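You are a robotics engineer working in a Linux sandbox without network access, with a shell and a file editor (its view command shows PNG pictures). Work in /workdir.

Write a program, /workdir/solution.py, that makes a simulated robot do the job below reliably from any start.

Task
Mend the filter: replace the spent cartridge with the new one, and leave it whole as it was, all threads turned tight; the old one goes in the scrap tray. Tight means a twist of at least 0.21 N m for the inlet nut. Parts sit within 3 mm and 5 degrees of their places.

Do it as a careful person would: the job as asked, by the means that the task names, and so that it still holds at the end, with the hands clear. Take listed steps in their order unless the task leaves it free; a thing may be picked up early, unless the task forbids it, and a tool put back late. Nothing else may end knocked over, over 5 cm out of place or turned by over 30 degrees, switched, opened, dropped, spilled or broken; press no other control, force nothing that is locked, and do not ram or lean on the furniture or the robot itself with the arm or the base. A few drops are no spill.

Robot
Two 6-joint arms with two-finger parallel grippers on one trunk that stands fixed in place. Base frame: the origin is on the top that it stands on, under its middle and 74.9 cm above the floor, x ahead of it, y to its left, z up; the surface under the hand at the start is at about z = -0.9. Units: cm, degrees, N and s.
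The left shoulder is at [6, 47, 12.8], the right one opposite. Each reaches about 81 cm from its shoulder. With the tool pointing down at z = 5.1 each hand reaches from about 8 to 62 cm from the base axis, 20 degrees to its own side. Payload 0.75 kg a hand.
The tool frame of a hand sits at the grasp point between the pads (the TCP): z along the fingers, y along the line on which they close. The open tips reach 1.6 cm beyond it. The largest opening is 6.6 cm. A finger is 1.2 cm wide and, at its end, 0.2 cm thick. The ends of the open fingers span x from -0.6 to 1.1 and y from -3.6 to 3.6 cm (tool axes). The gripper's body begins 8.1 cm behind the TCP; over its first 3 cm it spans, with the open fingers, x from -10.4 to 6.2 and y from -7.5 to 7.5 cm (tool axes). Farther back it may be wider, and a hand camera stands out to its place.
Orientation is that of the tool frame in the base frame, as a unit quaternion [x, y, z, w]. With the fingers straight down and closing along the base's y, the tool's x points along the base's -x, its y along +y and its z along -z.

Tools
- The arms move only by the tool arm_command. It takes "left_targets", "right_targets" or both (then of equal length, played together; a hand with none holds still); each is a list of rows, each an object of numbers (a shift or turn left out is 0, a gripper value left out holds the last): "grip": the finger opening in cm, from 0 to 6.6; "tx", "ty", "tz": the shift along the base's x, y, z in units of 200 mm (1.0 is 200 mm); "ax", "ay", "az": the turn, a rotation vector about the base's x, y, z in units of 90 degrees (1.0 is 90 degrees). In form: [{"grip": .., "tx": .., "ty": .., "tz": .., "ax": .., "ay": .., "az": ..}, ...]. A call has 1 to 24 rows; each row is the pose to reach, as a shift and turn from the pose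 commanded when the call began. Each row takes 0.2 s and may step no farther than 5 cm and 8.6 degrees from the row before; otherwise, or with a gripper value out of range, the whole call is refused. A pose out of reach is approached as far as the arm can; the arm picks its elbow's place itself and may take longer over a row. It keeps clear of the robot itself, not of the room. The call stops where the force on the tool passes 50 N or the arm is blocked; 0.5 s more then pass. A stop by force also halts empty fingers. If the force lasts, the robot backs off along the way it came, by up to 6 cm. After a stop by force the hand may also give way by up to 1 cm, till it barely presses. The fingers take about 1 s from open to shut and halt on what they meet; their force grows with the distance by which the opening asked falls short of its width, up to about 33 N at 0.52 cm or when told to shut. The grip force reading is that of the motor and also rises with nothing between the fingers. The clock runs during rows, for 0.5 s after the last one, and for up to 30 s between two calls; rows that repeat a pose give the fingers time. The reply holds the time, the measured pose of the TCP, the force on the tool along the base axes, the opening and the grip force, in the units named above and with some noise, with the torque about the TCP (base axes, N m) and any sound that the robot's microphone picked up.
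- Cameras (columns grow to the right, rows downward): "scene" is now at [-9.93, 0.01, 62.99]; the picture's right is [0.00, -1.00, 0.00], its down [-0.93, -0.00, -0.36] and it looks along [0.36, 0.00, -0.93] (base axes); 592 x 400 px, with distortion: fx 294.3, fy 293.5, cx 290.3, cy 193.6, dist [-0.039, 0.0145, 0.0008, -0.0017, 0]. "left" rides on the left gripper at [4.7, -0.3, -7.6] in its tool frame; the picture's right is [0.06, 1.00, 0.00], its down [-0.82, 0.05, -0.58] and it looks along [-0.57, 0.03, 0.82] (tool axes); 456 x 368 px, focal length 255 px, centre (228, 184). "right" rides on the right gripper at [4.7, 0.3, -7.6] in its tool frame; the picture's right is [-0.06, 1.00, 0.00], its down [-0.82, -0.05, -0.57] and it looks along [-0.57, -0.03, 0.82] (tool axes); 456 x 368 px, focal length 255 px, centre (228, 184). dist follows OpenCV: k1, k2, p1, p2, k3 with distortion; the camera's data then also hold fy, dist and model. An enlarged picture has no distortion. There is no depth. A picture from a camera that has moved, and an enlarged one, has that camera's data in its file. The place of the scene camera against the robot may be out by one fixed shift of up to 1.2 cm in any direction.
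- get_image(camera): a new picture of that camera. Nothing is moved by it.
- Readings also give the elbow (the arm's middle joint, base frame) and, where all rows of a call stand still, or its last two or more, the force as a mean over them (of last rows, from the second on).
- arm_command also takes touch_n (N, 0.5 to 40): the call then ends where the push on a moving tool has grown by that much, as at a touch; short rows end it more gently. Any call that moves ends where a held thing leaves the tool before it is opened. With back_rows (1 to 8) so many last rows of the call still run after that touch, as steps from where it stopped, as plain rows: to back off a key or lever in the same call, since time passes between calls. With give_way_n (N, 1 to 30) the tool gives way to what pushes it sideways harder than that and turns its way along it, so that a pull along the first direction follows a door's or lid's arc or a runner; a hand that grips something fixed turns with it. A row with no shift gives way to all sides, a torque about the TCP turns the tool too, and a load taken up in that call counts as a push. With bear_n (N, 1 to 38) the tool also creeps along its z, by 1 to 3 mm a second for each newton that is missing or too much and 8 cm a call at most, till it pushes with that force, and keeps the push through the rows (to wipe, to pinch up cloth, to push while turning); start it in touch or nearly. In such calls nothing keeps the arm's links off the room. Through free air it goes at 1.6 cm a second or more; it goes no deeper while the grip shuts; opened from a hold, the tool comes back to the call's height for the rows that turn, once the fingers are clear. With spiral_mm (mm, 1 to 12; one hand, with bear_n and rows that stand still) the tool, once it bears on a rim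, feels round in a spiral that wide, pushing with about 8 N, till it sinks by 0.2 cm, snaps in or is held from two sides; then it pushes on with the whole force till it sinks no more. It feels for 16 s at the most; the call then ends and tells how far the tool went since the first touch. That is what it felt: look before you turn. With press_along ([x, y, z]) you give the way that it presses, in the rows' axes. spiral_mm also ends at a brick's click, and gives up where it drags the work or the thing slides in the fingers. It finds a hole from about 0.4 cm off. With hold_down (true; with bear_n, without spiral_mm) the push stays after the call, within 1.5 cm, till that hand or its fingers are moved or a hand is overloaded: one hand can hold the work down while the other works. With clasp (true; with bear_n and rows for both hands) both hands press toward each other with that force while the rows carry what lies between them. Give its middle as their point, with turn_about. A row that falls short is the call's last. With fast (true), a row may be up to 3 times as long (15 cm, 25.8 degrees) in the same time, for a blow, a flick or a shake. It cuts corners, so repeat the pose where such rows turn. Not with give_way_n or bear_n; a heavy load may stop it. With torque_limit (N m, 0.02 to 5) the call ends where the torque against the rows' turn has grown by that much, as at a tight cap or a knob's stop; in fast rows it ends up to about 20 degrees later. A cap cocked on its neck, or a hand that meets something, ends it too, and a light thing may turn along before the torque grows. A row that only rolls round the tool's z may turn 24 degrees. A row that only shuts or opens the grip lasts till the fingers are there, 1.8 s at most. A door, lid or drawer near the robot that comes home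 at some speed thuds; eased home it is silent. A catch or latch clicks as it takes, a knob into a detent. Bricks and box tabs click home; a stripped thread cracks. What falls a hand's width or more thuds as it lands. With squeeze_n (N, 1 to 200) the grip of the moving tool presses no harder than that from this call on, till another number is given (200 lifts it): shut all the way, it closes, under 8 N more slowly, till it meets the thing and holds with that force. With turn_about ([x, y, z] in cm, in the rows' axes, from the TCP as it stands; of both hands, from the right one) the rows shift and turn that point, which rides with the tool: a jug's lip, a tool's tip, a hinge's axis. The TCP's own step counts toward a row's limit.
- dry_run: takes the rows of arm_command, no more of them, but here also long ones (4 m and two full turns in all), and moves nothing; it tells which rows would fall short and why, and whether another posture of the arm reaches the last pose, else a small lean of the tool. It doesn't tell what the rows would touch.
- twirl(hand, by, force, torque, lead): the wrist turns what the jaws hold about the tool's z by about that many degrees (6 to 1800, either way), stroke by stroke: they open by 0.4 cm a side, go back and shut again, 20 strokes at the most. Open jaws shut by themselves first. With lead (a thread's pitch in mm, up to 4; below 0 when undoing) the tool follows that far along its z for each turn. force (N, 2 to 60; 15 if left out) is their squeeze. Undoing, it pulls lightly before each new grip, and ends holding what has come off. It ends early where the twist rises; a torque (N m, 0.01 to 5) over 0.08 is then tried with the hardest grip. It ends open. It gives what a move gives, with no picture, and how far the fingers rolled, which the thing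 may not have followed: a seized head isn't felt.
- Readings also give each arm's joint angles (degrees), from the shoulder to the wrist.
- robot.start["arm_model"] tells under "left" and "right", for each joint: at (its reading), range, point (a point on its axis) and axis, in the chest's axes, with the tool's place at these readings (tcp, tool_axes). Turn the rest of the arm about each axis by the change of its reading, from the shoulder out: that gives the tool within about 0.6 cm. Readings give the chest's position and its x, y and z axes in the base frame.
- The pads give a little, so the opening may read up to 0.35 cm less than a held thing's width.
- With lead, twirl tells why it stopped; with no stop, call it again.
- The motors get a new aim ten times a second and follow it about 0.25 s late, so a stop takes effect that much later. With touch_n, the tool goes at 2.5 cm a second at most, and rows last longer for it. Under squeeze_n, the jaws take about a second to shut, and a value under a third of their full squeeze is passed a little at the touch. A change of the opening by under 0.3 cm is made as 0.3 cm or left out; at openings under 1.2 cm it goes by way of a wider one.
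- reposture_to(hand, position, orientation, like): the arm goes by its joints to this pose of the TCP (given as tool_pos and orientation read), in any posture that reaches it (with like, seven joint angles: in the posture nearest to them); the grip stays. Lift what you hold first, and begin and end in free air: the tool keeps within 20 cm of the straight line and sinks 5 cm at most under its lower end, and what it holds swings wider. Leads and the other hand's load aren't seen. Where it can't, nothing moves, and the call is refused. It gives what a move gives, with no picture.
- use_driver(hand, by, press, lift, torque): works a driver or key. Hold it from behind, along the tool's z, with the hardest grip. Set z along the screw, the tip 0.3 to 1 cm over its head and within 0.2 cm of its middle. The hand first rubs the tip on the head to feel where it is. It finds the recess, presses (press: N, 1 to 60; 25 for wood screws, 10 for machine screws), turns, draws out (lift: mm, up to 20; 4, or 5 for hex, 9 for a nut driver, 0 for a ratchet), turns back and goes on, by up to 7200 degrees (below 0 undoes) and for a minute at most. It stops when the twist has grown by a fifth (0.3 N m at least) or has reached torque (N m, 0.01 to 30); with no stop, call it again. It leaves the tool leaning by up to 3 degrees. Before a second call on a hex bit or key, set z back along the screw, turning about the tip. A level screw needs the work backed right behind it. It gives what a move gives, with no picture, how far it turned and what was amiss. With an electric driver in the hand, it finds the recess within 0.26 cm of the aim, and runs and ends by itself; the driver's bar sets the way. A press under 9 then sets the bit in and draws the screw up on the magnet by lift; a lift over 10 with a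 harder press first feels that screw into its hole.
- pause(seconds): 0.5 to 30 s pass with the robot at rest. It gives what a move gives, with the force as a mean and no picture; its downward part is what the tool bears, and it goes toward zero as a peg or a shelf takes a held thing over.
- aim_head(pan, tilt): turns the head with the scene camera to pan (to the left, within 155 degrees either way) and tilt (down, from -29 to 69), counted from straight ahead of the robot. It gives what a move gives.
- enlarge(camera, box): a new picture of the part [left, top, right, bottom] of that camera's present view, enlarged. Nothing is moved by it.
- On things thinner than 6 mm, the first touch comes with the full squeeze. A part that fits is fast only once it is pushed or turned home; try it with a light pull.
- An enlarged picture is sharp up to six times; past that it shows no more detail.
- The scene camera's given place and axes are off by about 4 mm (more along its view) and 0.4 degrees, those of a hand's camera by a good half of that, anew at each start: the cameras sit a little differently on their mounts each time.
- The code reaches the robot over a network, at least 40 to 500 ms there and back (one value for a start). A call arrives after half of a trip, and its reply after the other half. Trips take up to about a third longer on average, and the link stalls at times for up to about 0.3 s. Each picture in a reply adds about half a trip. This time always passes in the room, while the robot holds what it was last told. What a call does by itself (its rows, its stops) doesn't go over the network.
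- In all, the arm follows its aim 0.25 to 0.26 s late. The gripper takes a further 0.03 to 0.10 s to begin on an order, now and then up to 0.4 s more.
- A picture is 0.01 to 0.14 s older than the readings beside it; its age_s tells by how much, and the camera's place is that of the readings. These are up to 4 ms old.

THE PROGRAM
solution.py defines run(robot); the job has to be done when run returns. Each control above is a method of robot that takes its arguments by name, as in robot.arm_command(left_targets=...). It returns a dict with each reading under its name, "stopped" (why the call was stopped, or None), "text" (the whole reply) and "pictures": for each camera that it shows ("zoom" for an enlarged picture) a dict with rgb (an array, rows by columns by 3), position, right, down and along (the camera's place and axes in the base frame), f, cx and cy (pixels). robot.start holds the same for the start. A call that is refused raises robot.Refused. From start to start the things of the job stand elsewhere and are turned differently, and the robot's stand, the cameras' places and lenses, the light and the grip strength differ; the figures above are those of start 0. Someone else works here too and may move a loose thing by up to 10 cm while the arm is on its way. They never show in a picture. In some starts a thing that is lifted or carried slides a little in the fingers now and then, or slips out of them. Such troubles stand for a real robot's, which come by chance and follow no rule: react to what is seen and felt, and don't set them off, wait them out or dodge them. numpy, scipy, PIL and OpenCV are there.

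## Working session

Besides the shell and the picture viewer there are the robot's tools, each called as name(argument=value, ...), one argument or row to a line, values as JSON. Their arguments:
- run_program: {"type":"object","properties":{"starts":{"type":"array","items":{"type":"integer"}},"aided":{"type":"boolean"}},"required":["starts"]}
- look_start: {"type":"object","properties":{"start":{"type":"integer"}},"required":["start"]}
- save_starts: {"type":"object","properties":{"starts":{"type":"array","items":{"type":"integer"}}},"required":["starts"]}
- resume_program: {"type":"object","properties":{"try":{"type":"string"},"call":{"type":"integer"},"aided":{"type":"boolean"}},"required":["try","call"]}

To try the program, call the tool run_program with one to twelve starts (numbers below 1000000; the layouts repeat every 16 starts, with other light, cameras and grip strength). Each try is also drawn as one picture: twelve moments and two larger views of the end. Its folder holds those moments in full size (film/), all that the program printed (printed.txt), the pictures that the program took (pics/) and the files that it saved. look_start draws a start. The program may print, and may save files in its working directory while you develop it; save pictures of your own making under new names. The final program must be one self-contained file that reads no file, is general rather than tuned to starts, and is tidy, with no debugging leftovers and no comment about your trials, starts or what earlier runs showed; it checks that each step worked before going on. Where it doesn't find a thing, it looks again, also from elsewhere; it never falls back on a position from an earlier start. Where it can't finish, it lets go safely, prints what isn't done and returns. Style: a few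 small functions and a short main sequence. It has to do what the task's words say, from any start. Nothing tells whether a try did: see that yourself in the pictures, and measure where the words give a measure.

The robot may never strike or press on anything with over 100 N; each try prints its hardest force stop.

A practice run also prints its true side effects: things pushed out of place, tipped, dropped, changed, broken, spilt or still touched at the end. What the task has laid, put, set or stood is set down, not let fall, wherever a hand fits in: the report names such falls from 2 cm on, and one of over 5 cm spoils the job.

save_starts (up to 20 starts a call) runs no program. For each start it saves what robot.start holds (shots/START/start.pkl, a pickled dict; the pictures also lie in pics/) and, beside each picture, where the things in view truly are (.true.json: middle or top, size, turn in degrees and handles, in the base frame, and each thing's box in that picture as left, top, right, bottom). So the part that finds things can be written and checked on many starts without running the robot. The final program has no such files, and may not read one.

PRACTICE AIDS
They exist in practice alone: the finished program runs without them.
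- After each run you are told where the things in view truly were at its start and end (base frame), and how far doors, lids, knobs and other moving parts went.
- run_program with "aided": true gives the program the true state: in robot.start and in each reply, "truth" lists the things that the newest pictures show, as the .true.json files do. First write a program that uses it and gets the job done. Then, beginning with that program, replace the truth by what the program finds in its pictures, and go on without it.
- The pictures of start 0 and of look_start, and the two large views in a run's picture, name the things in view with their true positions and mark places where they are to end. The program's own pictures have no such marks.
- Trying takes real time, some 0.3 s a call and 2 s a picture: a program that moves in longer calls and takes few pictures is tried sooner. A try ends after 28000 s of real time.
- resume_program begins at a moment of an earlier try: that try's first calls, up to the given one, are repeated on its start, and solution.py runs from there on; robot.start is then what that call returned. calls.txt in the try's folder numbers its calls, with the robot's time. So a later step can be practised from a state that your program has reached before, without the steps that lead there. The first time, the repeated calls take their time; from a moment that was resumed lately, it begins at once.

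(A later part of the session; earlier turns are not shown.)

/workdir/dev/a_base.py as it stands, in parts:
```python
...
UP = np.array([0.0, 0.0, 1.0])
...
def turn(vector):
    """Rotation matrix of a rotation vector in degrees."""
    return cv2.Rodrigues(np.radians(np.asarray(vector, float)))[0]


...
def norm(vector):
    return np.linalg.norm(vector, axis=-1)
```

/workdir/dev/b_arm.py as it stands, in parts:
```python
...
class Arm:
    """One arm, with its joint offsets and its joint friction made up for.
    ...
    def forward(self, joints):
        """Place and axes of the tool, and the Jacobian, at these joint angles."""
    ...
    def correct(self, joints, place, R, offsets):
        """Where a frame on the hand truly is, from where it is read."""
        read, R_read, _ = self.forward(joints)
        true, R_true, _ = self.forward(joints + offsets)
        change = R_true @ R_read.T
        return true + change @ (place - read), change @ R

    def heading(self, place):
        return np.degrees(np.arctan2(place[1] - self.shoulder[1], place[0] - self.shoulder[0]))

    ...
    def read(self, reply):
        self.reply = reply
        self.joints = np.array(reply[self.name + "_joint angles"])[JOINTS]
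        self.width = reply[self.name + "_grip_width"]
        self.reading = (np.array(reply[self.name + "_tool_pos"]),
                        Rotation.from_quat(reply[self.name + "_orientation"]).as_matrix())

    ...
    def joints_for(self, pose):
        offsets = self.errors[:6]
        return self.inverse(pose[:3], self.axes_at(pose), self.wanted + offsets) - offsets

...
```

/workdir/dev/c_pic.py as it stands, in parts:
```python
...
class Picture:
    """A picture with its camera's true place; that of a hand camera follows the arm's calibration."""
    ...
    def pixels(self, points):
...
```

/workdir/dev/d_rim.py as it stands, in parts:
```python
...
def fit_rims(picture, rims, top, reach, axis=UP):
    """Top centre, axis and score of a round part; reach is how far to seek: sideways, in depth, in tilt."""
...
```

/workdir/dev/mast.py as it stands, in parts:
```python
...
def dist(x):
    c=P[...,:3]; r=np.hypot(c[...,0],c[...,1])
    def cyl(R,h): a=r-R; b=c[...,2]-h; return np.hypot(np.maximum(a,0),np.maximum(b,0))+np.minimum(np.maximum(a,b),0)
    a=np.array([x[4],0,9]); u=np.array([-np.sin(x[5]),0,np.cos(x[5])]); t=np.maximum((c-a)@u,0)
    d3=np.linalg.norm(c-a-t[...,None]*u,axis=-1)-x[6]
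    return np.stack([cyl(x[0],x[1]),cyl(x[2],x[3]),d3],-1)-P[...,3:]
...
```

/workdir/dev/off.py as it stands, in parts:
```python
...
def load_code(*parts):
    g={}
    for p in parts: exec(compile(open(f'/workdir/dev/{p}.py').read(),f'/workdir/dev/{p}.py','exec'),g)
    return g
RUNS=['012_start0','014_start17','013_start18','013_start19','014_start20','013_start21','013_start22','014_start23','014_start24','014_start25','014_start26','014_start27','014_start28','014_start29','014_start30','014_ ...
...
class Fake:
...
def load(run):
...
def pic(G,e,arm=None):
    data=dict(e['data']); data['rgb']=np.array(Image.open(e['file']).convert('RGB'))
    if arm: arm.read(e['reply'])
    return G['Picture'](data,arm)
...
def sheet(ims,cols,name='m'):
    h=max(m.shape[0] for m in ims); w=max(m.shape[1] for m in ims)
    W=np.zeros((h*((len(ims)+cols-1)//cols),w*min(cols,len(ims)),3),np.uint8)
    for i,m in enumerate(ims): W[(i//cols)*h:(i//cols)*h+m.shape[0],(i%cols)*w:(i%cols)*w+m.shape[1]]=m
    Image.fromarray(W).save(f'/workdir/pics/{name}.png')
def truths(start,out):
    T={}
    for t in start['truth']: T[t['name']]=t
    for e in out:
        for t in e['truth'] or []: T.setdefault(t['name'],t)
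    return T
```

```bash
cd /workdir/dev && cat > t3.py <<'E'
from off import *
G=load_code('a_base','b_arm','c_pic','d_rim'); globals().update(G)
SP=np.array([[.99,-.075],[.913,0],[.67,0],[.595,-.075]])
cal=pickle.load(open('cal.pkl','rb'))
OBS={}
for r in RUNS:
    start,log,out=load(r); T=truths(start,out)
    nut=T['inlet nut']; top=np.array([*nut['centre'][:2],nut['foot_top_z'][1]]); s=T['filter housing']['size'][2]/8.9
    name='left' if top[1]>0 else 'right'
    arm=Arm(Fake(start),name); x=cal[r]; arm.errors=x[:12]; s0=x[15]/1.062
    ps=[pic(G,e,arm) for e in out if e['kind']=='zoom' and e['cam']!='scene']
    obs=[]
    for p in ps:
        c,ax,sc=fit_rims(p,SP*s0,x[12:15],(.3,.5,0))
        c2,ax2,sc2=fit_rims(p,SP*s0,c,(.1,.2,5))
        obs.append((p.joints,p.given,(c-p.place)@p.axes,s0,ax2@p.axes))
    OBS[r]=(start,name,top,s,obs)
pickle.dump(OBS,open('obs.pkl','wb'))
E
python3 t3.py; cat > t4.py <<'E'
from off import *
G=load_code('a_base','b_arm','c_pic','d_rim'); globals().update(G)
OBS=pickle.load(open('obs.pkl','rb'))
PRIOR=np.array([1.5,1.5,1.5,2.5,2.5,2.5,.2,.2,.2,.2,.2,.2])
def cam(arm,j,g,e):
    P,R=arm.correct(j,*g,e[:6]); return P+R@e[6:9],R@turn(e[9:12])
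for r,(start,name,top,s,obs) in OBS.items():
    arm=Arm(Fake(start),name)
    def res(x,w):
        out=[]
        for j,g,loc,s0,ax in obs:
            P,R=cam(arm,j,g,x); l=(x[12:15]-P)@R; d=norm(loc)
            out+=[*((l/norm(l)-loc/d)*d/.012),(norm(l)/d*s0/x[15]-1)/.003]
        return np.r_[out,x[:12]/PRIOR,(x[12:15]-top)*w]
    for w in (25,0):
        f=least_squares(res,np.r_[np.zeros(12),top,s],loss='soft_l1',f_scale=2,args=(w,)); x=f.x
        R=f.fun[:-15].reshape(-1,4)
        ax=np.array([np.degrees((cam(arm,j,g,x)[1]@a)[:2]) for j,g,loc,s0,a in obs])
        print(r,'d',x[12:15]-top,'s %.3f'%(x[15]/s),'cost %5.1f'%f.cost,x[:12],ax.mean(0),ax.std(0))
E
python3 t4.py
```

```text
012_start0 d [ 0.01 -0.11  0.  ] s 1.004 cost  12.8 [-1.02  0.    0.45  1.86  0.5  -2.67 -0.21 -0.31 -0.14  0.03 -0.13 -0.05] [0.42 0.47] [0.55 0.53]
012_start0 d [-0.63 -0.22  0.09] s 1.003 cost   8.8 [ 0.   -0.02  0.32  1.86  0.53 -2.68 -0.21 -0.3  -0.13  0.06 -0.14 -0.05] [0.42 0.55] [0.56 0.53]
014_start17 d [ 0.02 -0.37  0.  ] s 1.000 cost  29.3 [-0.73 -0.5  -0.21  3.53 -0.86 -1.45 -0.26  0.06 -0.32 -0.34  0.19  0.16] [-0.61  0.22] [0.38 0.54]
014_start17 d [-0.44 -0.59 -0.26] s 1.000 cost  12.2 [ 0.   -0.14 -0.21  3.51 -1.02 -1.5  -0.26  0.08 -0.31 -0.23  0.18  0.15] [-0.51 -0.06] [0.39 0.54]
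013_start18 d [ 0.01 -0.33  0.  ] s 0.996 cost  29.4 [-0.88 -0.69  0.21  4.06 -0.91 -0.66  0.03 -0.14  0.38 -0.19 -0.06 -0.05] [-0.43  0.67] [1.1  0.93]
013_start18 d [-0.55 -0.48  0.3 ] s 0.995 cost  14.3 [ 0.   -1.01  0.08  4.06 -0.93 -0.69  0.04 -0.12  0.38 -0.13 -0.07 -0.06] [-0.48  1.09] [1.1  0.94]
013_start19 d [-0.    0.01  0.  ] s 0.993 cost  14.7 [ 1.03 -0.01  0.39 -1.24 -1.76  2.7   0.14 -0.01 -0.15 -0.13  0.08  0.02] [-0.18  0.87] [0.62 0.77]
013_start19 d [0.69 0.17 0.19] s 0.993 cost  14.4 [ 0.   -0.27  0.38 -1.25 -1.74  2.7   0.14 -0.01 -0.15 -0.13  0.08  0.02] [-0.26  1.12] [0.62 0.77]
014_start20 d [-0.    0.03 -0.  ] s 0.997 cost   5.7 [ 0.35 -0.04  0.03 -0.69 -0.35 -0.22 -0.27 -0.15 -0.06  0.18  0.1   0.1 ] [-0.12  0.07] [0.65 0.87]
014_start20 d [0.22 0.08 0.07] s 0.998 cost   5.2 [-0.   -0.15  0.05 -0.69 -0.32 -0.21 -0.27 -0.16 -0.07  0.15  0.1   0.1 ] [-0.14  0.16] [0.66 0.87]
013_start21 d [-0.03  0.18 -0.  ] s 0.993 cost  17.3 [-1.99  0.02 -0.2   1.89  2.46  1.8   0.15  0.01 -0.31 -0.01 -0.04 -0.06] [-0.28  0.44] [0.68 0.66]
013_start21 d [-1.28 -0.22 -0.19] s 0.994 cost   8.5 [ 0.    0.2  -0.08  1.89  2.49  1.84  0.15 -0.   -0.32 -0.06 -0.04 -0.05] [-0.16  0.19] [0.68 0.67]
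013_start22 d [ 0.01 -0.09  0.  ] s 0.997 cost  14.8 [ 1.52 -0.13  0.35 -0.12 -2.94  0.35 -0.31 -0.06 -0.41 -0.08  0.01  0.03] [0.01 0.06] [0.24 0.3 ]
013_start22 d [0.94 0.06 0.1 ] s 0.997 cost  11.5 [ 0.   -0.19  0.24 -0.13 -2.93  0.33 -0.31 -0.06 -0.4  -0.05  0.    0.02] [-0.02  0.2 ] [0.25 0.3 ]
014_start23 d [-0.01  0.17 -0.  ] s 0.999 cost  14.4 [ 0.54  0.19  0.4  -1.86 -0.56 -1.84 -0.02 -0.05  0.14  0.3  -0.08 -0.04] [-0.18  0.62] [0.62 0.93]
014_start23 d [0.33 0.33 0.19] s 1.000 cost   7.0 [ 0.   -0.12  0.43 -1.86 -0.44 -1.81 -0.03 -0.07  0.13  0.2  -0.08 -0.04] [-0.25  0.88] [0.6  0.93]
014_start24 d [0.01 0.07 0.  ] s 0.992 cost  11.1 [ 1.84  0.07 -0.13 -1.06 -2.6  -0.23 -0.19  0.1  -0.11  0.06  0.08  0.08] [ 0.06 -0.45] [0.88 0.61]
014_start24 d [ 1.18 -0.11 -0.64] s 0.992 cost   7.6 [-0.    1.08 -0.14 -1.06 -2.66 -0.28 -0.19  0.1  -0.1   0.09  0.09  0.08] [0.27 0.48] [0.9  0.61]
014_start25 d [-0.   0.2 -0. ] s 0.995 cost  12.9 [ 0.37 -0.04 -0.07 -2.53  1.12 -2.18  0.02 -0.1   0.31  0.25  0.03  0.03] [-0.51  0.36] [1.38 0.46]
014_start25 d [0.27 0.29 0.25] s 0.995 cost   4.6 [ 0.   -0.33 -0.12 -2.54  1.33 -2.17  0.02 -0.12  0.29  0.12  0.03  0.03] [-0.53  0.6 ] [1.37 0.46]
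014_start26 d [-0.02  0.08 -0.  ] s 0.998 cost   9.9 [ 0.06 -0.07  0.14 -1.05  0.24 -2.6   0.11 -0.18  0.23 -0.   -0.08 -0.05] [-0.47  0.99] [0.86 0.87]
014_start26 d [ 0.    0.13 -0.54] s 0.999 cost   6.9 [ 0.    0.63  0.24 -1.06  0.26 -2.57  0.11 -0.2   0.23 -0.05 -0.08 -0.05] [-0.18  0.28] [0.85 0.87]
014_start27 d [ 0.01 -0.11  0.  ] s 0.997 cost  13.4 [-1.05 -0.08 -0.02  2.4   0.67  1.36  0.21  0.03 -0.01  0.16  0.06  0.01] [-0.57  0.54] [1.59 1.01]
014_start27 d [-0.64 -0.28  0.13] s 0.996 cost   8.7 [-0.   -0.15 -0.17  2.4   0.66  1.34  0.21  0.05  0.    0.24  0.06  0.01] [-0.58  0.71] [1.57 1.03]
014_start28 d [-0.   -0.16  0.  ] s 1.001 cost  16.8 [-0.65  0.18  0.05  3.46 -0.54 -1.39 -0.02  0.12 -0.1  -0.1   0.1   0.08] [ 0.23 -0.01] [0.62 0.46]
014_start28 d [-0.44 -0.22 -0.16] s 1.000 cost  10.1 [ 0.    0.52 -0.07  3.46 -0.55 -1.38 -0.02  0.14 -0.09 -0.05  0.1   0.09] [ 0.23 -0.27] [0.62 0.45]
014_start29 d [ 0.01 -0.12  0.  ] s 0.995 cost  16.2 [-0.71 -0.48 -0.04  2.23  0.01 -0.07 -0.29 -0.14 -0.01  0.   -0.28 -0.14] [-0.64  0.58] [0.62 1.15]
014_start29 d [-0.49 -0.27  0.18] s 0.995 cost  11.2 [-0.   -0.74 -0.02  2.22 -0.17 -0.09 -0.29 -0.11  0.    0.11 -0.28 -0.14] [-0.69  0.89] [0.63 1.15]
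014_start30 d [-0.01 -0.17 -0.  ] s 1.001 cost  20.0 [ 1.92  0.58 -0.4  -4.44 -0.27  4.42  0.16  0.17 -0.16 -0.08 -0.21 -0.13] [ 0.13 -0.64] [0.93 1.06]
014_start30 d [ 1.24 -0.47  0.27] s 1.002 cost  12.3 [ 0.    0.12 -0.34 -4.44 -0.2   4.46  0.16  0.16 -0.17 -0.14 -0.22 -0.13] [ 0.03 -1.02] [0.9  1.08]
014_start31 d [ 0.02 -0.15  0.  ] s 0.995 cost  14.9 [-1.57  0.11 -0.3   3.47  1.29  3.21  0.03 -0.04  0.12  0.05 -0.08 -0.09] [-0.28  0.31] [0.67 0.75]
014_start31 d [-1.   -0.42  0.56] s 0.994 cost   8.1 [-0.   -0.59 -0.44  3.48  1.28  3.19  0.03 -0.02  0.13  0.11 -0.08 -0.09] [-0.45  1.09] [0.64 0.76]
```

```bash
cd /workdir/dev && cat > t4.py <<'E'
from off import *
G=load_code('a_base','b_arm','c_pic','d_rim'); globals().update(G)
OBS=pickle.load(open('obs.pkl','rb'))
PRIOR=np.array([.01,.5,.5,2.5,2.5,2.5,.2,.2,.2,.2,.2,.2])
def cam(arm,j,g,e):
    P,R=arm.correct(j,*g,e[:6]); return P+R@e[6:9],R@turn(e[9:12])
for r,(start,name,top,s,obs) in OBS.items():
    arm=Arm(Fake(start),name)
    def res(x):
        out=[]
        for j,g,loc,s0,ax in obs:
            P,R=cam(arm,j,g,x); l=(x[12:15]-P)@R; d=norm(loc)
            out+=[*((l/norm(l)-loc/d)*d/.012),(norm(l)/d*s0/x[15]-1)/.003]
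        return np.r_[out,x[:12]/PRIOR]
    f=least_squares(res,np.r_[np.zeros(12),top,s],loss='soft_l1',f_scale=2); x=f.x
    J=arm.joints_for(np.r_[top-[0,0,.5],0,0,0])
    e=arm.forward(J+x[:6])[0]-arm.forward(J)[0]
    e0=arm.forward(arm.zero+x[:6])[0]-arm.forward(arm.zero)[0]
    h=np.radians(arm.heading(top)); M=np.array([[np.cos(h),np.sin(h),0],[-np.sin(h),np.cos(h),0],[0,0,1]])
    d=x[12:15]-top
    print(r,'base',-d,'model TCP err',e,'at start',e0,'| radial/tang: base',M@-d,'model',M@e,'net',M@(e-d),x[1:6])
E
python3 t4.py
```

```text
012_start0 base [ 0.63  0.22 -0.11] model TCP err [-0.66  0.27 -0.12] at start [-0.32 -0.63 -0.13] | radial/tang: base [-0.15  0.65 -0.11] model [-0.34 -0.63 -0.12] net [-0.49  0.03 -0.23] [-0.01  0.28  1.86  0.58 -2.68]
014_start17 base [0.44 0.59 0.37] model TCP err [-1.   -0.78  0.13] at start [-0.44 -1.2   0.13] | radial/tang: base [-0.44  0.59  0.37] model [ 0.46 -1.18  0.13] net [ 0.01 -0.6   0.5 ] [-0.01 -0.17  3.51 -1.05 -1.5 ]
013_start18 base [0.54 0.51 0.29] model TCP err [-1.3  -0.51  0.09] at start [-0.87 -1.08  0.08] | radial/tang: base [-0.41  0.62  0.29] model [ 0.28 -1.37  0.09] net [-0.13 -0.75  0.38] [-0.15  0.11  4.06 -0.93 -0.7 ]
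013_start19 base [-0.69 -0.17 -0.06] model TCP err [ 0.5  -0.33 -0.13] at start [ 0.61 -0.24 -0.13] | radial/tang: base [ 0.02 -0.71 -0.06] model [ 0.43  0.42 -0.13] net [ 0.45 -0.29 -0.19] [-0.05  0.34 -1.25 -1.7   2.7 ]
014_start20 base [-0.22 -0.08  0.01] model TCP err [ 0.24 -0.06 -0.  ] at start [ 0.24  0.03 -0.  ] | radial/tang: base [ 0.05 -0.23  0.01] model [ 0.09  0.23 -0.  ] net [0.14 0.   0.01] [-0.03  0.04 -0.69 -0.32 -0.21]
013_start21 base [1.28 0.22 0.08] model TCP err [-0.9   0.53  0.05] at start [-1.03  0.22  0.06] | radial/tang: base [0.27 1.27 0.08] model [-0.82 -0.64  0.05] net [-0.56  0.63  0.13] [ 0.03 -0.08  1.89  2.48  1.84]
013_start22 base [-0.94 -0.05 -0.02] model TCP err [ 0.21 -0.88 -0.06] at start [ 0.79 -0.53 -0.08] | radial/tang: base [-0.13 -0.93 -0.02] model [ 0.9   0.04 -0.06] net [ 0.78 -0.89 -0.08] [-0.04  0.22 -0.13 -2.9   0.32]
014_start23 base [-0.33 -0.32 -0.16] model TCP err [ 0.61  0.16 -0.16] at start [ 0.5   0.38 -0.16] | radial/tang: base [ 0.25 -0.39 -0.16] model [-0.04  0.63 -0.16] net [ 0.21  0.25 -0.32] [-0.04  0.38 -1.86 -0.38 -1.81]
014_start24 base [-1.17  0.14  0.07] model TCP err [ 0.57  0.92 -0.03] at start [ 0.94  0.55 -0.05] | radial/tang: base [-0.11  1.18  0.07] model [ 1.02 -0.36 -0.03] net [0.9  0.82 0.04] [ 0.2  -0.15 -1.07 -2.69 -0.27]
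014_start25 base [-0.27 -0.29 -0.02] model TCP err [0.84 0.46 0.1 ] at start [-0.45  0.86  0.1 ] | radial/tang: base [ 0.27 -0.29 -0.02] model [-0.41  0.87  0.1 ] net [-0.14  0.58  0.09] [-0.04 -0.1  -2.54  1.31 -2.17]
014_start26 base [-0.   -0.14  0.13] model TCP err [ 0.26  0.31 -0.15] at start [ 0.19  0.33 -0.14] | radial/tang: base [ 0.13 -0.05  0.13] model [-0.19  0.36 -0.15] net [-0.06  0.3  -0.02] [ 0.08  0.19 -1.05  0.3  -2.57]
014_start27 base [ 0.64  0.29 -0.02] model TCP err [-0.82  0.02  0.1 ] at start [-0.74 -0.37  0.1 ] | radial/tang: base [-0.18  0.68 -0.02] model [-0.15 -0.81  0.1 ] net [-0.33 -0.13  0.07] [-0.02 -0.14  2.4   0.63  1.34]
014_start28 base [ 0.44  0.21 -0.14] model TCP err [-1.17 -0.21  0.02] at start [-0.74 -0.93  0.02] | radial/tang: base [-0.22  0.43 -0.14] model [ 0.24 -1.16  0.02] net [ 0.02 -0.73 -0.12] [ 0.08 -0.07  3.46 -0.56 -1.38]
014_start29 base [0.49 0.29 0.33] model TCP err [-0.73 -0.19  0.07] at start [ 0.04 -0.75  0.06] | radial/tang: base [-0.2   0.53  0.33] model [ 0.06 -0.76  0.07] net [-0.14 -0.23  0.4 ] [-0.08  0.01  2.22 -0.19 -0.09]
014_start30 base [-1.24  0.47 -0.31] model TCP err [1.51 0.   0.19] at start [ 1.34 -0.62  0.18] | radial/tang: base [ 0.27  1.29 -0.31] model [ 0.24 -1.49  0.19] net [ 0.52 -0.2  -0.12] [ 0.03 -0.3  -4.44 -0.25  4.47]
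014_start31 base [ 0.99  0.44 -0.15] model TCP err [-1.2  -0.04  0.26] at start [-1.18 -0.25  0.26] | radial/tang: base [-0.19  1.07 -0.15] model [-0.24 -1.18  0.26] net [-0.44 -0.11  0.11] [-0.06 -0.35  3.47  1.2   3.18]
```

```bash
cd /workdir/dev && cat > t5.py <<'E'
from off import *
G=load_code('a_base','b_arm','c_pic','d_rim'); globals().update(G)
def scenes():
    for r in RUNS:
        start,log,out=load(r); yield r,pic(G,out[0]),truths(start,out)
    for i in range(16):
        st=pickle.load(open(f'/workdir/shots/{i}/start.pkl','rb'))
        j=json.load(open(glob.glob(f'/workdir/shots/{i}/pics/*scene.true.json')[0]))
        if isinstance(j,dict): j=j.get('things',j.get('truth'))
        yield f'shot{i}',Picture(st['pictures']['scene']),{t['name']:t for t in j}
if __name__=='__main__':
  ims=[]
  for r,p,T in scenes():
    nut=T['inlet nut']; top=np.array(nut['centre'])+[0,0,.5]
    u=p.pixels(top)
    R,Gc,B=cv2.GaussianBlur(p.rgb,(0,0),.7).transpose(2,0,1)
    yel=np.minimum(Gc-B,R-B)/(R+30)
    yel=cv2.morphologyEx(yel,cv2.MORPH_TOPHAT,np.ones((11,11)))*np.clip((Gc-B)/(Gc+10)-.35,0,.3)/.3
    m=cv2.GaussianBlur(yel,(0,0),5)
    pk=np.argwhere(m==ndimage.maximum_filter(m,21)); pk=pk[np.argsort(-m[tuple(pk.T)])][:4]
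    print(r,[(round(float(m[tuple(k)]*100),1),int(norm(k[::-1]-u))) for k in pk])
    a=u.astype(int); ims.append(cv2.resize(p.rgb[a[1]-25:a[1]+35,a[0]-30:a[0]+30].astype(np.uint8),None,fx=3,fy=3))
  sheet(ims,8)
E
python3 t5.py
```

```text
012_start0 [(12.6, 3), (0.9, 167), (0.3, 197), (0.1, 199)]
014_start17 [(6.0, 8), (0.2, 92), (0.0, 114), (0.0, 406)]
013_start18 [(6.5, 7), (0.4, 163), (0.4, 145), (0.2, 95)]
013_start19 [(6.8, 13), (1.5, 153), (0.8, 84), (0.7, 224)]
014_start20 [(3.2, 10), (1.1, 204), (0.9, 178), (0.7, 107)]
013_start21 [(2.9, 6), (0.1, 143), (0.0, 156), (0.0, 424)]
013_start22 [(6.1, 8), (0.4, 159), (0.4, 139), (0.4, 100)]
014_start23 [(3.7, 8), (0.0, 403), (0.0, 404), (0.0, 405)]
014_start24 [(2.1, 6), (0.9, 167), (0.8, 196), (0.8, 136)]
014_start25 [(3.4, 3), (0.7, 103), (0.2, 128), (0.2, 160)]
014_start26 [(8.1, 7), (0.7, 133), (0.4, 156), (0.4, 129)]
014_start27 [(1.6, 10), (0.0, 110), (0.0, 45), (0.0, 398)]
014_start28 [(7.5, 2), (0.1, 33), (0.0, 183), (0.0, 202)]
014_start29 [(4.1, 2), (0.9, 171), (0.9, 176), (0.8, 145)]
014_start30 [(7.5, 10), (0.4, 163), (0.3, 185), (0.3, 51)]
014_start31 [(2.2, 11), (0.0, 154), (0.0, 45), (0.0, 133)]
shot0 [(12.4, 3), (0.9, 168), (0.3, 197), (0.1, 198)]
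shot1 [(6.3, 7), (1.5, 138), (0.9, 93), (0.2, 115)]
shot2 [(8.5, 8), (0.7, 184), (0.6, 190), (0.5, 143)]
shot3 [(6.9, 13), (0.1, 79), (0.0, 426), (0.0, 427)]
shot4 [(2.6, 9), (0.7, 143), (0.5, 287), (0.4, 388)]
shot5 [(5.2, 5), (0.0, 408), (0.0, 409), (0.0, 410)]
shot6 [(10.1, 2), (0.0, 404), (0.0, 405), (0.0, 406)]
shot7 [(1.6, 9), (0.0, 102), (0.0, 408), (0.0, 408)]
shot8 [(7.8, 8), (0.3, 209), (0.2, 240), (0.1, 49)]
shot9 [(5.2, 12), (0.0, 114), (0.0, 140), (0.0, 380)]
shot10 [(3.9, 8), (0.6, 82), (0.5, 122), (0.2, 124)]
shot11 [(9.2, 11), (0.0, 129), (0.0, 154), (0.0, 422)]
shot12 [(1.0, 11), (0.0, 159), (0.0, 135), (0.0, 158)]
shot13 [(3.6, 9), (2.1, 332), (0.6, 181), (0.5, 192)]
shot14 [(3.8, 8), (0.8, 184), (0.6, 210), (0.5, 168)]
shot15 [(4.4, 8), (0.6, 34), (0.2, 179), (0.2, 161)]
```

View /workdir/pics/m.png

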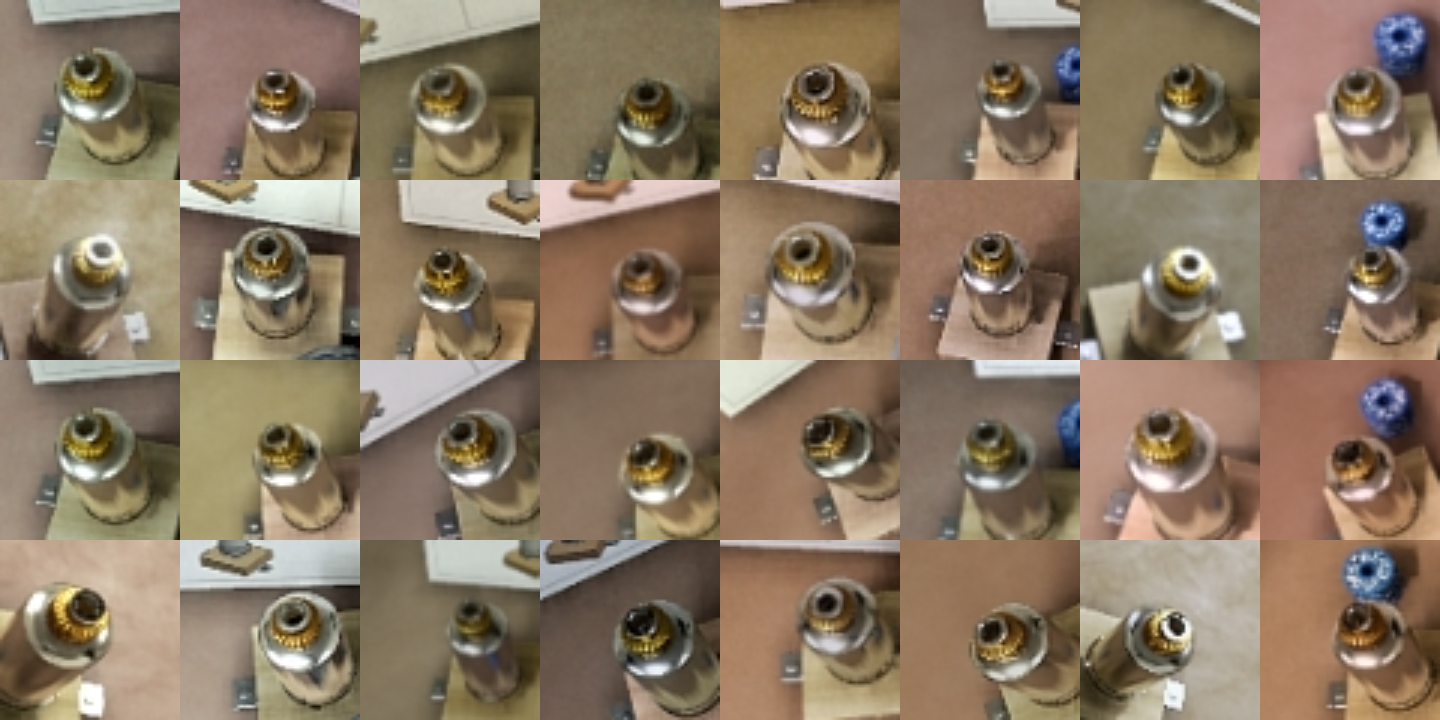

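```bash
cd /workdir/dev && cat > c_pic.py <<'E'
# ---------------------------------------------------------------- pictures

class Picture:
    """A picture with its camera's true place; that of a hand camera follows the arm's calibration."""

    def __init__(self, data, arm=None):
        self.rgb = data["rgb"].astype(np.float32)
        self.size = np.array(self.rgb.shape[1::-1])
        self.focal = np.array([data["f"], data.get("fy", data["f"])])
        self.centre = np.array([data["cx"], data["cy"]]) - 0.5
        self.dist = np.array(data.get("dist", np.zeros(5)), float)
        axes = np.column_stack([data["right"], data["down"], data["along"]])
        self.place, self.axes = self.given = np.array(data["position"]), Rotation.from_matrix(axes).as_matrix()
        self.arm = arm
        if arm:
            self.joints = arm.joints
            self.calibrate(arm.errors)

    def calibrate(self, errors):
        place, R = self.arm.correct(self.joints, *self.given, errors[:6])
        self.place, self.axes = place + R @ errors[6:9], R @ turn(errors[9:12])

    def pixels(self, points):
        local = (points - self.place) @ self.axes
        flat = np.clip(local[..., :2] / np.maximum(local[..., 2:], 1e-3), -2, 2)
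        if self.dist.any():
            x, y = flat[..., 0], flat[..., 1]
            k1, k2, p1, p2, k3 = self.dist
            r2 = x * x + y * y
            radial = 1 + r2 * (k1 + r2 * (k2 + r2 * k3))
            flat = np.stack([x * radial + 2 * p1 * x * y + p2 * (r2 + 2 * x * x),
                             y * radial + 2 * p2 * x * y + p1 * (r2 + 2 * y * y)], -1)
        return flat * self.focal + self.centre

    def points(self, pixels, height):
        """Where these pixels' rays meet the level plane at this height."""
        flat = (np.reshape(pixels, (-1, 1, 2)) - self.centre) / self.focal
        flat = cv2.undistortPoints(flat, np.eye(3), self.dist)[:, 0]
        rays = np.column_stack([flat, np.ones(len(flat))]) @ self.axes.T
        return self.place + rays * (height - self.place[2]) / np.minimum(rays[:, 2:], -1e-3)

    def sample(self, image, points):
        """The values of an image of this size where the points show; 0 outside."""
        pixels = self.pixels(points).astype(np.float32)
        values = cv2.remap(image, pixels.reshape(len(pixels), -1, 2), None, cv2.INTER_LINEAR)
        return values.reshape(pixels.shape[:-1] + image.shape[2:])


def search(score, first, steps, rounds=13):
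    """Best of a score over the box from -1 to 1 in each dimension, by breeding random trials."""
    random = np.random.default_rng(0)
    trials = random.uniform(-1, 1, (first, len(steps)))
    for number in range(rounds):
        scores, shrink = score(trials, number), 0.8 ** number
        best = np.argsort(-scores)[:int(60 * shrink) + 4]
        winner, trials = trials[best[0]], np.resize(trials[best], (300, len(steps)))
        trials[len(best):] += random.normal(size=trials[len(best):].shape) * np.minimum(steps, 0.5) * shrink
        trials = np.clip(trials, -1, 1)
    return winner, scores[best[0]]


def peaks(image, count):
    """Pixels and values of the highest local maxima."""
    rows, columns = np.nonzero((image == ndimage.maximum_filter(image, 21)) & (image > 0))
    order = np.argsort(-image[rows, columns])[:count]
    return np.column_stack([columns, rows])[order], image[rows, columns][order]


E
cat > e_scene.py <<'E'
def find_leaflet(scene, table):
    """Middle of the leaflet's bottom edge, the way into it and half its width."""
    light = np.log(scene.rgb[..., 2] + 20)
    paper = cv2.morphologyEx(light, cv2.MORPH_CLOSE, np.ones((7, 7)))
    ink = np.clip(paper - light - 0.1, 0, 0.4) * (paper > np.percentile(paper, 65))
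    middle = scene.points(peaks(cv2.GaussianBlur(ink, (0, 0), 30), 1)[0], table + 10)[0] * [1, 1, 0] + table * UP
    facing = np.arctan2(middle[1], middle[0])

    def edge(trials):
        yaw = facing + trials[:, 0] * 1.1
        into = np.column_stack([np.cos(yaw), np.sin(yaw), 0 * yaw])
        along = np.cross(UP, into)
        return middle + into * (12 * trials[:, 1:2] - 5) + along * 12 * trials[:, 2:3], into, 21 + 3 * trials[:, 3]

    def score(trials, _):
        foot, into, half = edge(trials)
        line = foot[:, None] + np.cross(UP, into)[:, None] * (half[:, None] * np.linspace(-1, 1, 60))[..., None]
        steps = [scene.sample(paper, line + d * into[:, None]) - scene.sample(paper, line - d * into[:, None])
                 for d in (0.5, 1.5, 3)]
        return half * (np.clip(steps, -0.05, 0.25).mean((0, 2)) - 0.08)

    best, _ = search(score, 4000, [0.05, 0.1, 0.15, 0.3])
    return [value[0] for value in edge(best[None])]


def find_tray(scene, table):
    """Middle of the tray's floor, half its width and its turn."""
    red, green, blue = cv2.GaussianBlur(scene.rgb, (0, 0), 0.7).transpose(2, 0, 1)
    labels, count = ndimage.label((red > 2.1 * green + 8) & (red > 1.8 * blue))
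    if not count:
        return None
    pixels = np.argwhere(labels == 1 + np.argmax(np.bincount(labels.ravel())[1:]))[:, ::-1]
    middle, size, angle = cv2.minAreaRect(scene.points(pixels, table + 3)[:, :2].astype(np.float32))
    return (np.r_[middle, table + 0.4], max(size) / 2, angle) if min(size) > 8 else None


def bare_table(scene, table):
    """A map in cells of 0.5 cm, from -50 to 50 in x and y: how far each place is from all but bare table."""
    line = np.arange(-50, 50, 0.5)
    cells = np.stack(np.meshgrid(line, line, [table], indexing="ij"), -1)[:, :, 0]
    light = np.log(scene.sample(cv2.GaussianBlur(scene.rgb, (0, 0), 1.2), cells) + 15)
    slope = norm(np.concatenate(np.gradient(light, axis=(0, 1)), -1))
    labels, _ = ndimage.label(ndimage.binary_opening(slope < 0.09, iterations=2))
    near = labels[(labels > 0) & (norm(cells - [8, 0, table]) < 30)]
    colour = np.median(light[labels == np.bincount(near).argmax()], 0)
    change = light - colour
    alike = (norm(change - change.mean(-1, keepdims=True)) < 0.2) & (np.abs(change.mean(-1) + 0.1) < 0.6)
    return ndimage.distance_transform_edt(alike & (slope < 0.16)) * 0.5
E
cat > t6.py <<'E'
from t5 import *
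exec(open('e_scene.py').read())
ims=[]
for r,p,T in scenes():
    t=time.time()
    foot,into,half=find_leaflet(p,-.5); tr=find_tray(p,-.5); bt=bare_table(p,-.5)
    L=T.get('leaflet'); 
    msg=''
    if L:
        a=np.radians(L['yaw']+90); n=np.array([np.cos(a),np.sin(a),0]); n*=np.sign(n@into); f=np.array([*L['centre'][:2],-.5])-n*L['size'][1]/2
        msg='leaf d %.1f lat %.1f ang %.1f half %.1f'%((foot-f)@n,(foot-f)@np.cross(UP,n),np.degrees(np.cross(n,into)[2]),half-L['size'][0]/2)
    Tr=T['scrap tray']
    print(r,msg,'tray',tr[0][:2]-Tr['centre'][:2],round(tr[1]*2-Tr['size'][0],1),round(time.time()-t,2))
    line=np.arange(-50,50,.5); cells=np.stack(np.meshgrid(line,line,[-.5],indexing='ij'),-1)[:,:,0]
    im=p.sample(p.rgb,cells).astype(np.uint8); im[(bt>0)&(bt<=.5)]=(0,255,0); im[(bt>3)&(bt<=3.5)]=(0,255,255)
    e=[((foot+k*half*np.cross(UP,into))[1::-1]*2+100).astype(int) for k in (-1,1)]; cv2.line(im,tuple(e[0]),tuple(e[1]),(255,0,255),1)
    ims.append(cv2.resize(im[::-1,::-1],None,fx=1.25,fy=1.25))
sheet(ims,8)
E
python3 t6.py
```

```text
012_start0 leaf d 38.2 lat 28.8 ang -26.7 half 1.3 tray [0.49 0.91] 0.5 0.21
014_start17 leaf d 7.6 lat 16.3 ang -23.6 half 1.8 tray [-0.76  0.37] 0.8 0.19
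013_start18 leaf d 39.1 lat 31.3 ang -31.2 half 0.4 tray [-0.44  1.08] 0.6 0.2
013_start19 leaf d -1.2 lat -0.3 ang -1.7 half 0.7 tray [-1.56 -0.3 ] 0.4 0.2
014_start20 leaf d 36.5 lat 31.0 ang -16.1 half 2.6 tray [-0.14 -0.44] 1.1 0.21
013_start21 leaf d 0.8 lat -0.7 ang 0.3 half 0.4 tray [ 0.37 -0.23] 0.6 0.21
013_start22 leaf d -3.5 lat 16.7 ang -55.7 half 1.6 tray [-0.04 -0.35] 0.5 0.21
014_start23 leaf d 34.2 lat 27.1 ang 20.6 half 1.8 tray [-1.04 -0.  ] 0.3 0.2
014_start24 leaf d 3.8 lat 32.8 ang 31.7 half 2.1 tray [ 0.17 -0.86] 0.8 0.21
014_start25 leaf d 0.4 lat -3.3 ang -1.3 half 4.2 tray [0.35 0.71] 0.5 0.21
014_start26 leaf d 32.0 lat 33.4 ang -0.8 half 2.4 tray [-0.33  1.04] 0.3 0.2
014_start27 leaf d -0.6 lat -0.8 ang -0.3 half 0.8 tray [-1.17 -0.22] 1.2 0.22
014_start28 leaf d 26.4 lat 36.0 ang -11.2 half -2.2 tray [0.62 1.45] 0.7 0.21
014_start29 leaf d 23.1 lat 31.2 ang -3.3 half 3.6 tray [0.93 0.46] 1.2 0.21
014_start30 leaf d 7.8 lat 18.6 ang -19.8 half 3.1 tray [-1.11 -1.93] 0.3 0.2
014_start31 leaf d 0.8 lat -1.0 ang -1.6 half 0.6 tray [-0.22 -0.92] 0.4 0.2Traceback (most recent call last):
  File "/workdir/dev/t6.py", line 12, in <module>
    Tr=T['scrap tray']
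       ~^^^^^^^^^^^^^^
KeyError: 'scrap tray'
```

View /workdir/pics/m.png

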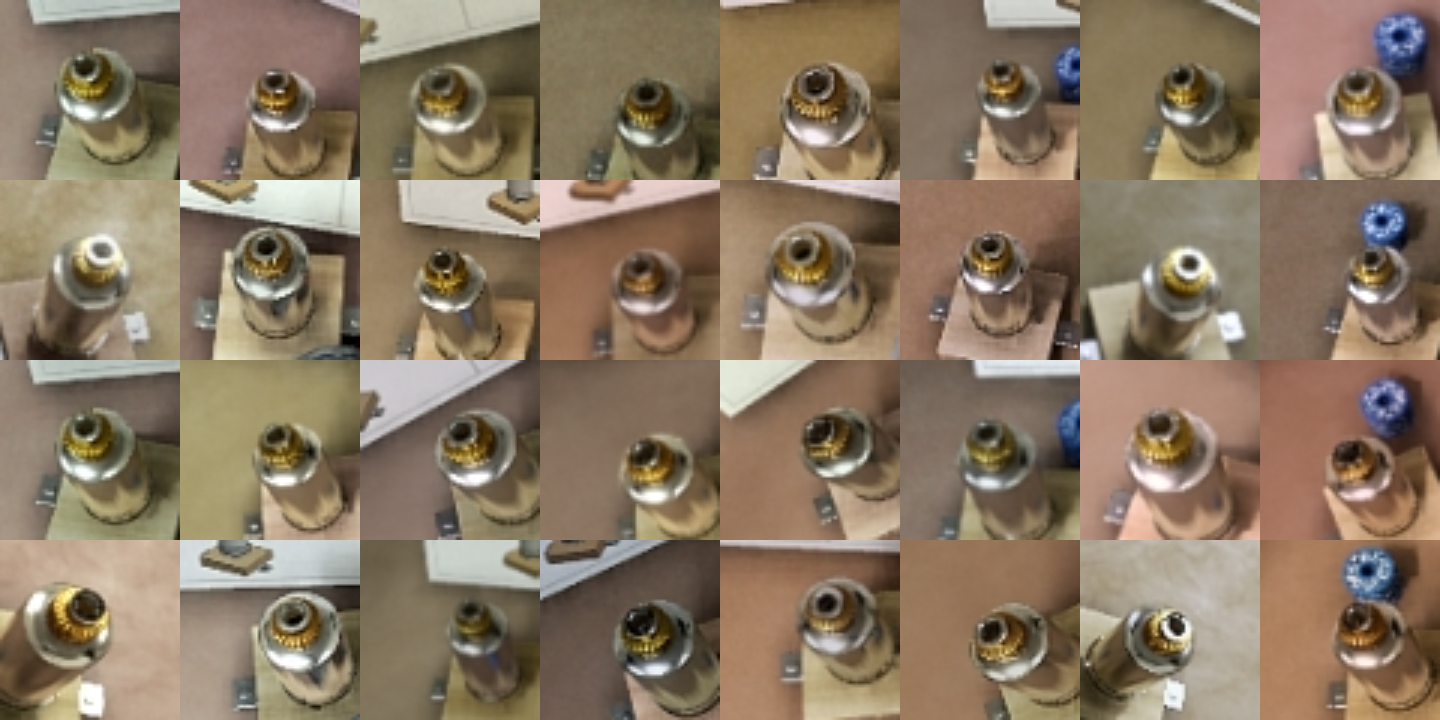

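```bash
cd /workdir/dev && python3 - <<'E'
s=open('e_scene.py').read()
s=s.replace("""    ink = np.clip(paper - light - 0.1, 0, 0.4) * (paper > np.percentile(paper, 65))
    middle = scene.points(peaks(cv2.GaussianBlur(ink, (0, 0), 30), 1)[0], table + 10)[0] * [1, 1, 0] + table * UP
""","""    ink = (paper - light > 0.15) & (paper > np.percentile(paper, 65))
    printed = cv2.GaussianBlur(np.minimum(cv2.blur(ink * 1.0, (15, 15)), 0.1), (0, 0), 40, borderType=cv2.BORDER_CONSTANT)
    middle = scene.points(peaks(printed, 1)[0], table + 12)[0] - 12 * UP
""").replace("12 * trials[:, 1:2] - 5","10 * trials[:, 1:2] - 5").replace("trials[:, 0] * 1.1","trials[:, 0] * 0.9")
open('e_scene.py','w').write(s)
s=open('t6.py').read()
s=s.replace("Tr=T['scrap tray']","Tr=T.get('scrap tray') or dict(centre=T['scrap']['top'],size=[T['scrap']['size'][0]+.6])")
open('t6.py','w').write(s)
E
python3 t6.py
```

```text
012_start0 leaf d 0.0 lat 0.2 ang -0.5 half 0.3 tray [0.49 0.91] 0.5 0.27
014_start17 leaf d -0.1 lat 1.2 ang -1.5 half 1.3 tray [-0.76  0.37] 0.8 0.24
013_start18 leaf d -0.1 lat 1.2 ang -1.6 half 0.4 tray [-0.44  1.08] 0.6 0.26
013_start19 leaf d -1.3 lat -0.3 ang -1.3 half 0.6 tray [-1.56 -0.3 ] 0.4 0.25
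014_start20 leaf d 0.6 lat -0.8 ang 0.6 half 1.1 tray [-0.14 -0.44] 1.1 0.25
013_start21 leaf d 0.8 lat -0.7 ang 0.2 half 0.4 tray [ 0.37 -0.23] 0.6 0.24
013_start22 leaf d 0.3 lat 0.3 ang -0.8 half 0.5 tray [-0.04 -0.35] 0.5 0.25
014_start23 leaf d -0.1 lat -0.3 ang 0.2 half 0.2 tray [-1.04 -0.  ] 0.3 0.25
014_start24 leaf d -0.4 lat 1.7 ang -1.4 half 1.3 tray [ 0.17 -0.86] 0.8 0.25
014_start25 leaf d 0.5 lat -3.7 ang -1.4 half 4.2 tray [0.35 0.71] 0.5 0.24
014_start26 leaf d -0.7 lat 1.0 ang -1.0 half 0.5 tray [-0.33  1.04] 0.3 0.24
014_start27 leaf d -0.5 lat -0.4 ang -0.7 half 1.2 tray [-1.17 -0.22] 1.2 0.25
014_start28 leaf d 0.6 lat 1.5 ang 0.2 half 0.6 tray [0.62 1.45] 0.7 0.25
014_start29 leaf d 0.9 lat 0.6 ang -1.0 half 0.3 tray [0.93 0.46] 1.2 0.24
014_start30 leaf d 0.8 lat 1.7 ang -0.5 half 0.8 tray [-1.11 -1.93] 0.3 0.25
014_start31 leaf d 0.8 lat -0.9 ang -1.7 half 0.6 tray [-0.22 -0.92] 0.4 0.24
shot0  tray [0.47 0.91] 0.5 0.27
shot1 leaf d -0.1 lat 1.2 ang -1.2 half 0.9 tray [-0.36  0.5 ] 0.3 0.23
shot2 leaf d -0.3 lat 1.4 ang -0.4 half 1.9 tray [-0.05 -0.67] 0.8 0.26
shot3 leaf d -1.5 lat -0.1 ang -1.6 half 0.5 tray [-1.69  0.24] 0.6 0.25
shot4 leaf d 0.5 lat -0.8 ang 0.2 half 0.7 tray [-0.18 -0.68] 1.1 0.23
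shot5 leaf d 0.4 lat 0.3 ang -0.7 half 0.4 tray [-0.43  0.67] 0.5 0.23
shot6 leaf d 0.6 lat 2.0 ang -1.7 half 1.2 tray [0.1  0.31] 1.1 0.24
shot7 leaf d -0.3 lat 0.8 ang 0.1 half 0.5 tray [-1.63  0.51] 0.9 0.22
shot8  tray [-0.22  0.01] 1.0 0.22
shot9  tray [-0.24 -1.08] 0.5 0.24
shot10 leaf d 1.2 lat -1.4 ang -0.5 half 0.6 tray [ 0.22 -1.5 ] 0.7 0.24
shot11 leaf d -0.8 lat -0.3 ang -1.7 half 0.4 tray [-1.26 -0.37] 1.1 0.24
shot12 leaf d 1.1 lat -0.4 ang 0.6 half 0.6 tray [ 0.85 -0.57] 0.9 0.25
shot13 leaf d -0.4 lat 0.8 ang -0.4 half 0.7 tray [-0.7   0.19] 1.3 0.24
shot14  tray [-1.18 -0.9 ] 0.6 0.25
shot15 leaf d 0.2 lat 0.4 ang -1.7 half 1.2 tray [-0.45 -0.46] 1.0 0.25
```

View /workdir/pics/m.png

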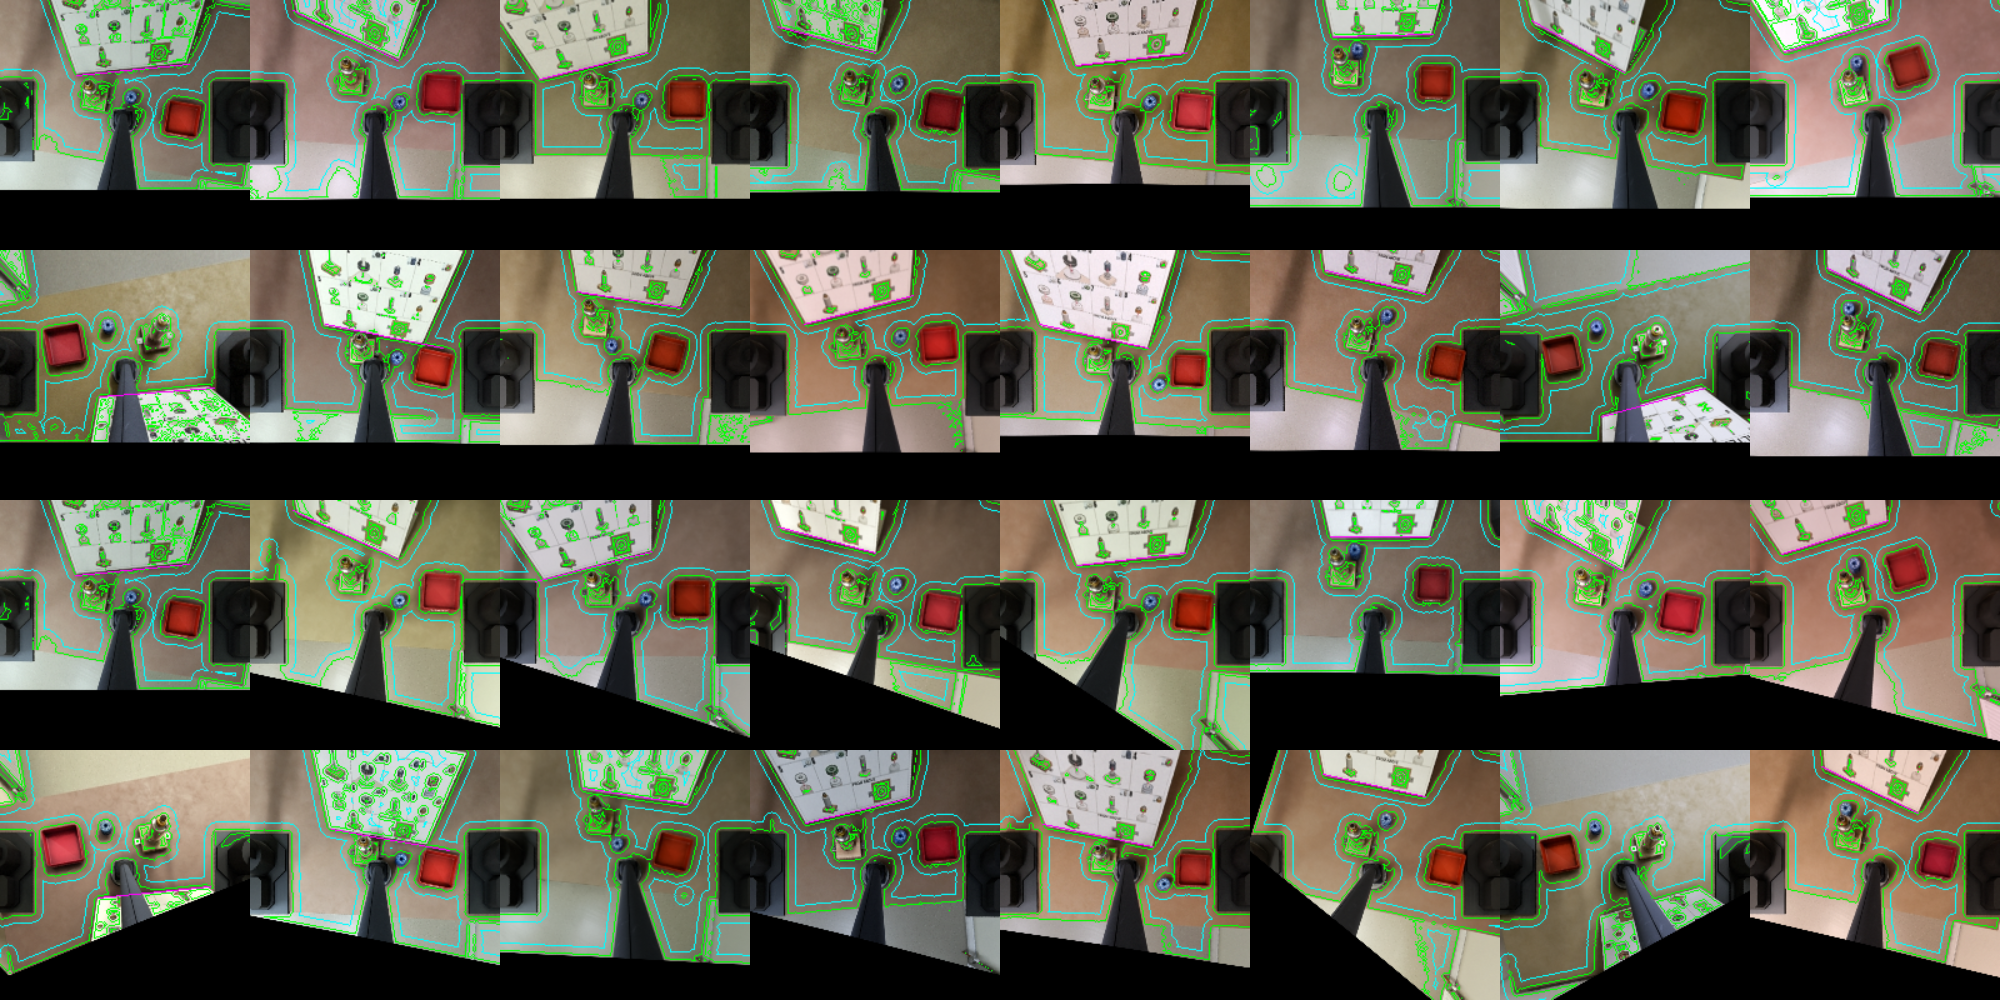

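```bash
cd /workdir/dev && python3 - <<'E'
s=open('e_scene.py').read()
i=s.index("    light = np.log(scene.sample(cv2.GaussianBlur(scene.rgb, (0, 0), 1.2)")
s=s[:i]+'''    light = np.log(scene.sample(cv2.GaussianBlur(scene.rgb, (0, 0), 2), cells) + 15)
    light -= 0.7 * light.mean(-1, keepdims=True)
    slope = norm(np.concatenate(np.gradient(light, axis=(0, 1)), -1))
    near = norm(cells - [8, 0, table]) < 30
    labels, _ = ndimage.label(ndimage.binary_opening(slope < 0.012 + np.percentile(slope[near], 25), iterations=2))
    areas = np.bincount(labels[near & (labels > 0)])
    colours = np.array([light[labels == label].mean(0) if area > 40 else [0] * 3 for label, area in enumerate(areas)])
    start = np.bincount(labels[(labels > 0) & (np.abs(cells[..., 0] - 6) < 6) & near]).argmax()
    alike = np.flatnonzero(norm(colours - colours[start]) < 0.15)
    return ndimage.distance_transform_edt(ndimage.binary_dilation(np.isin(labels, alike))) * 0.5
'''
open('e_scene.py','w').write(s)
E
python3 t6.py >/dev/null
```

```text
(no output)
```

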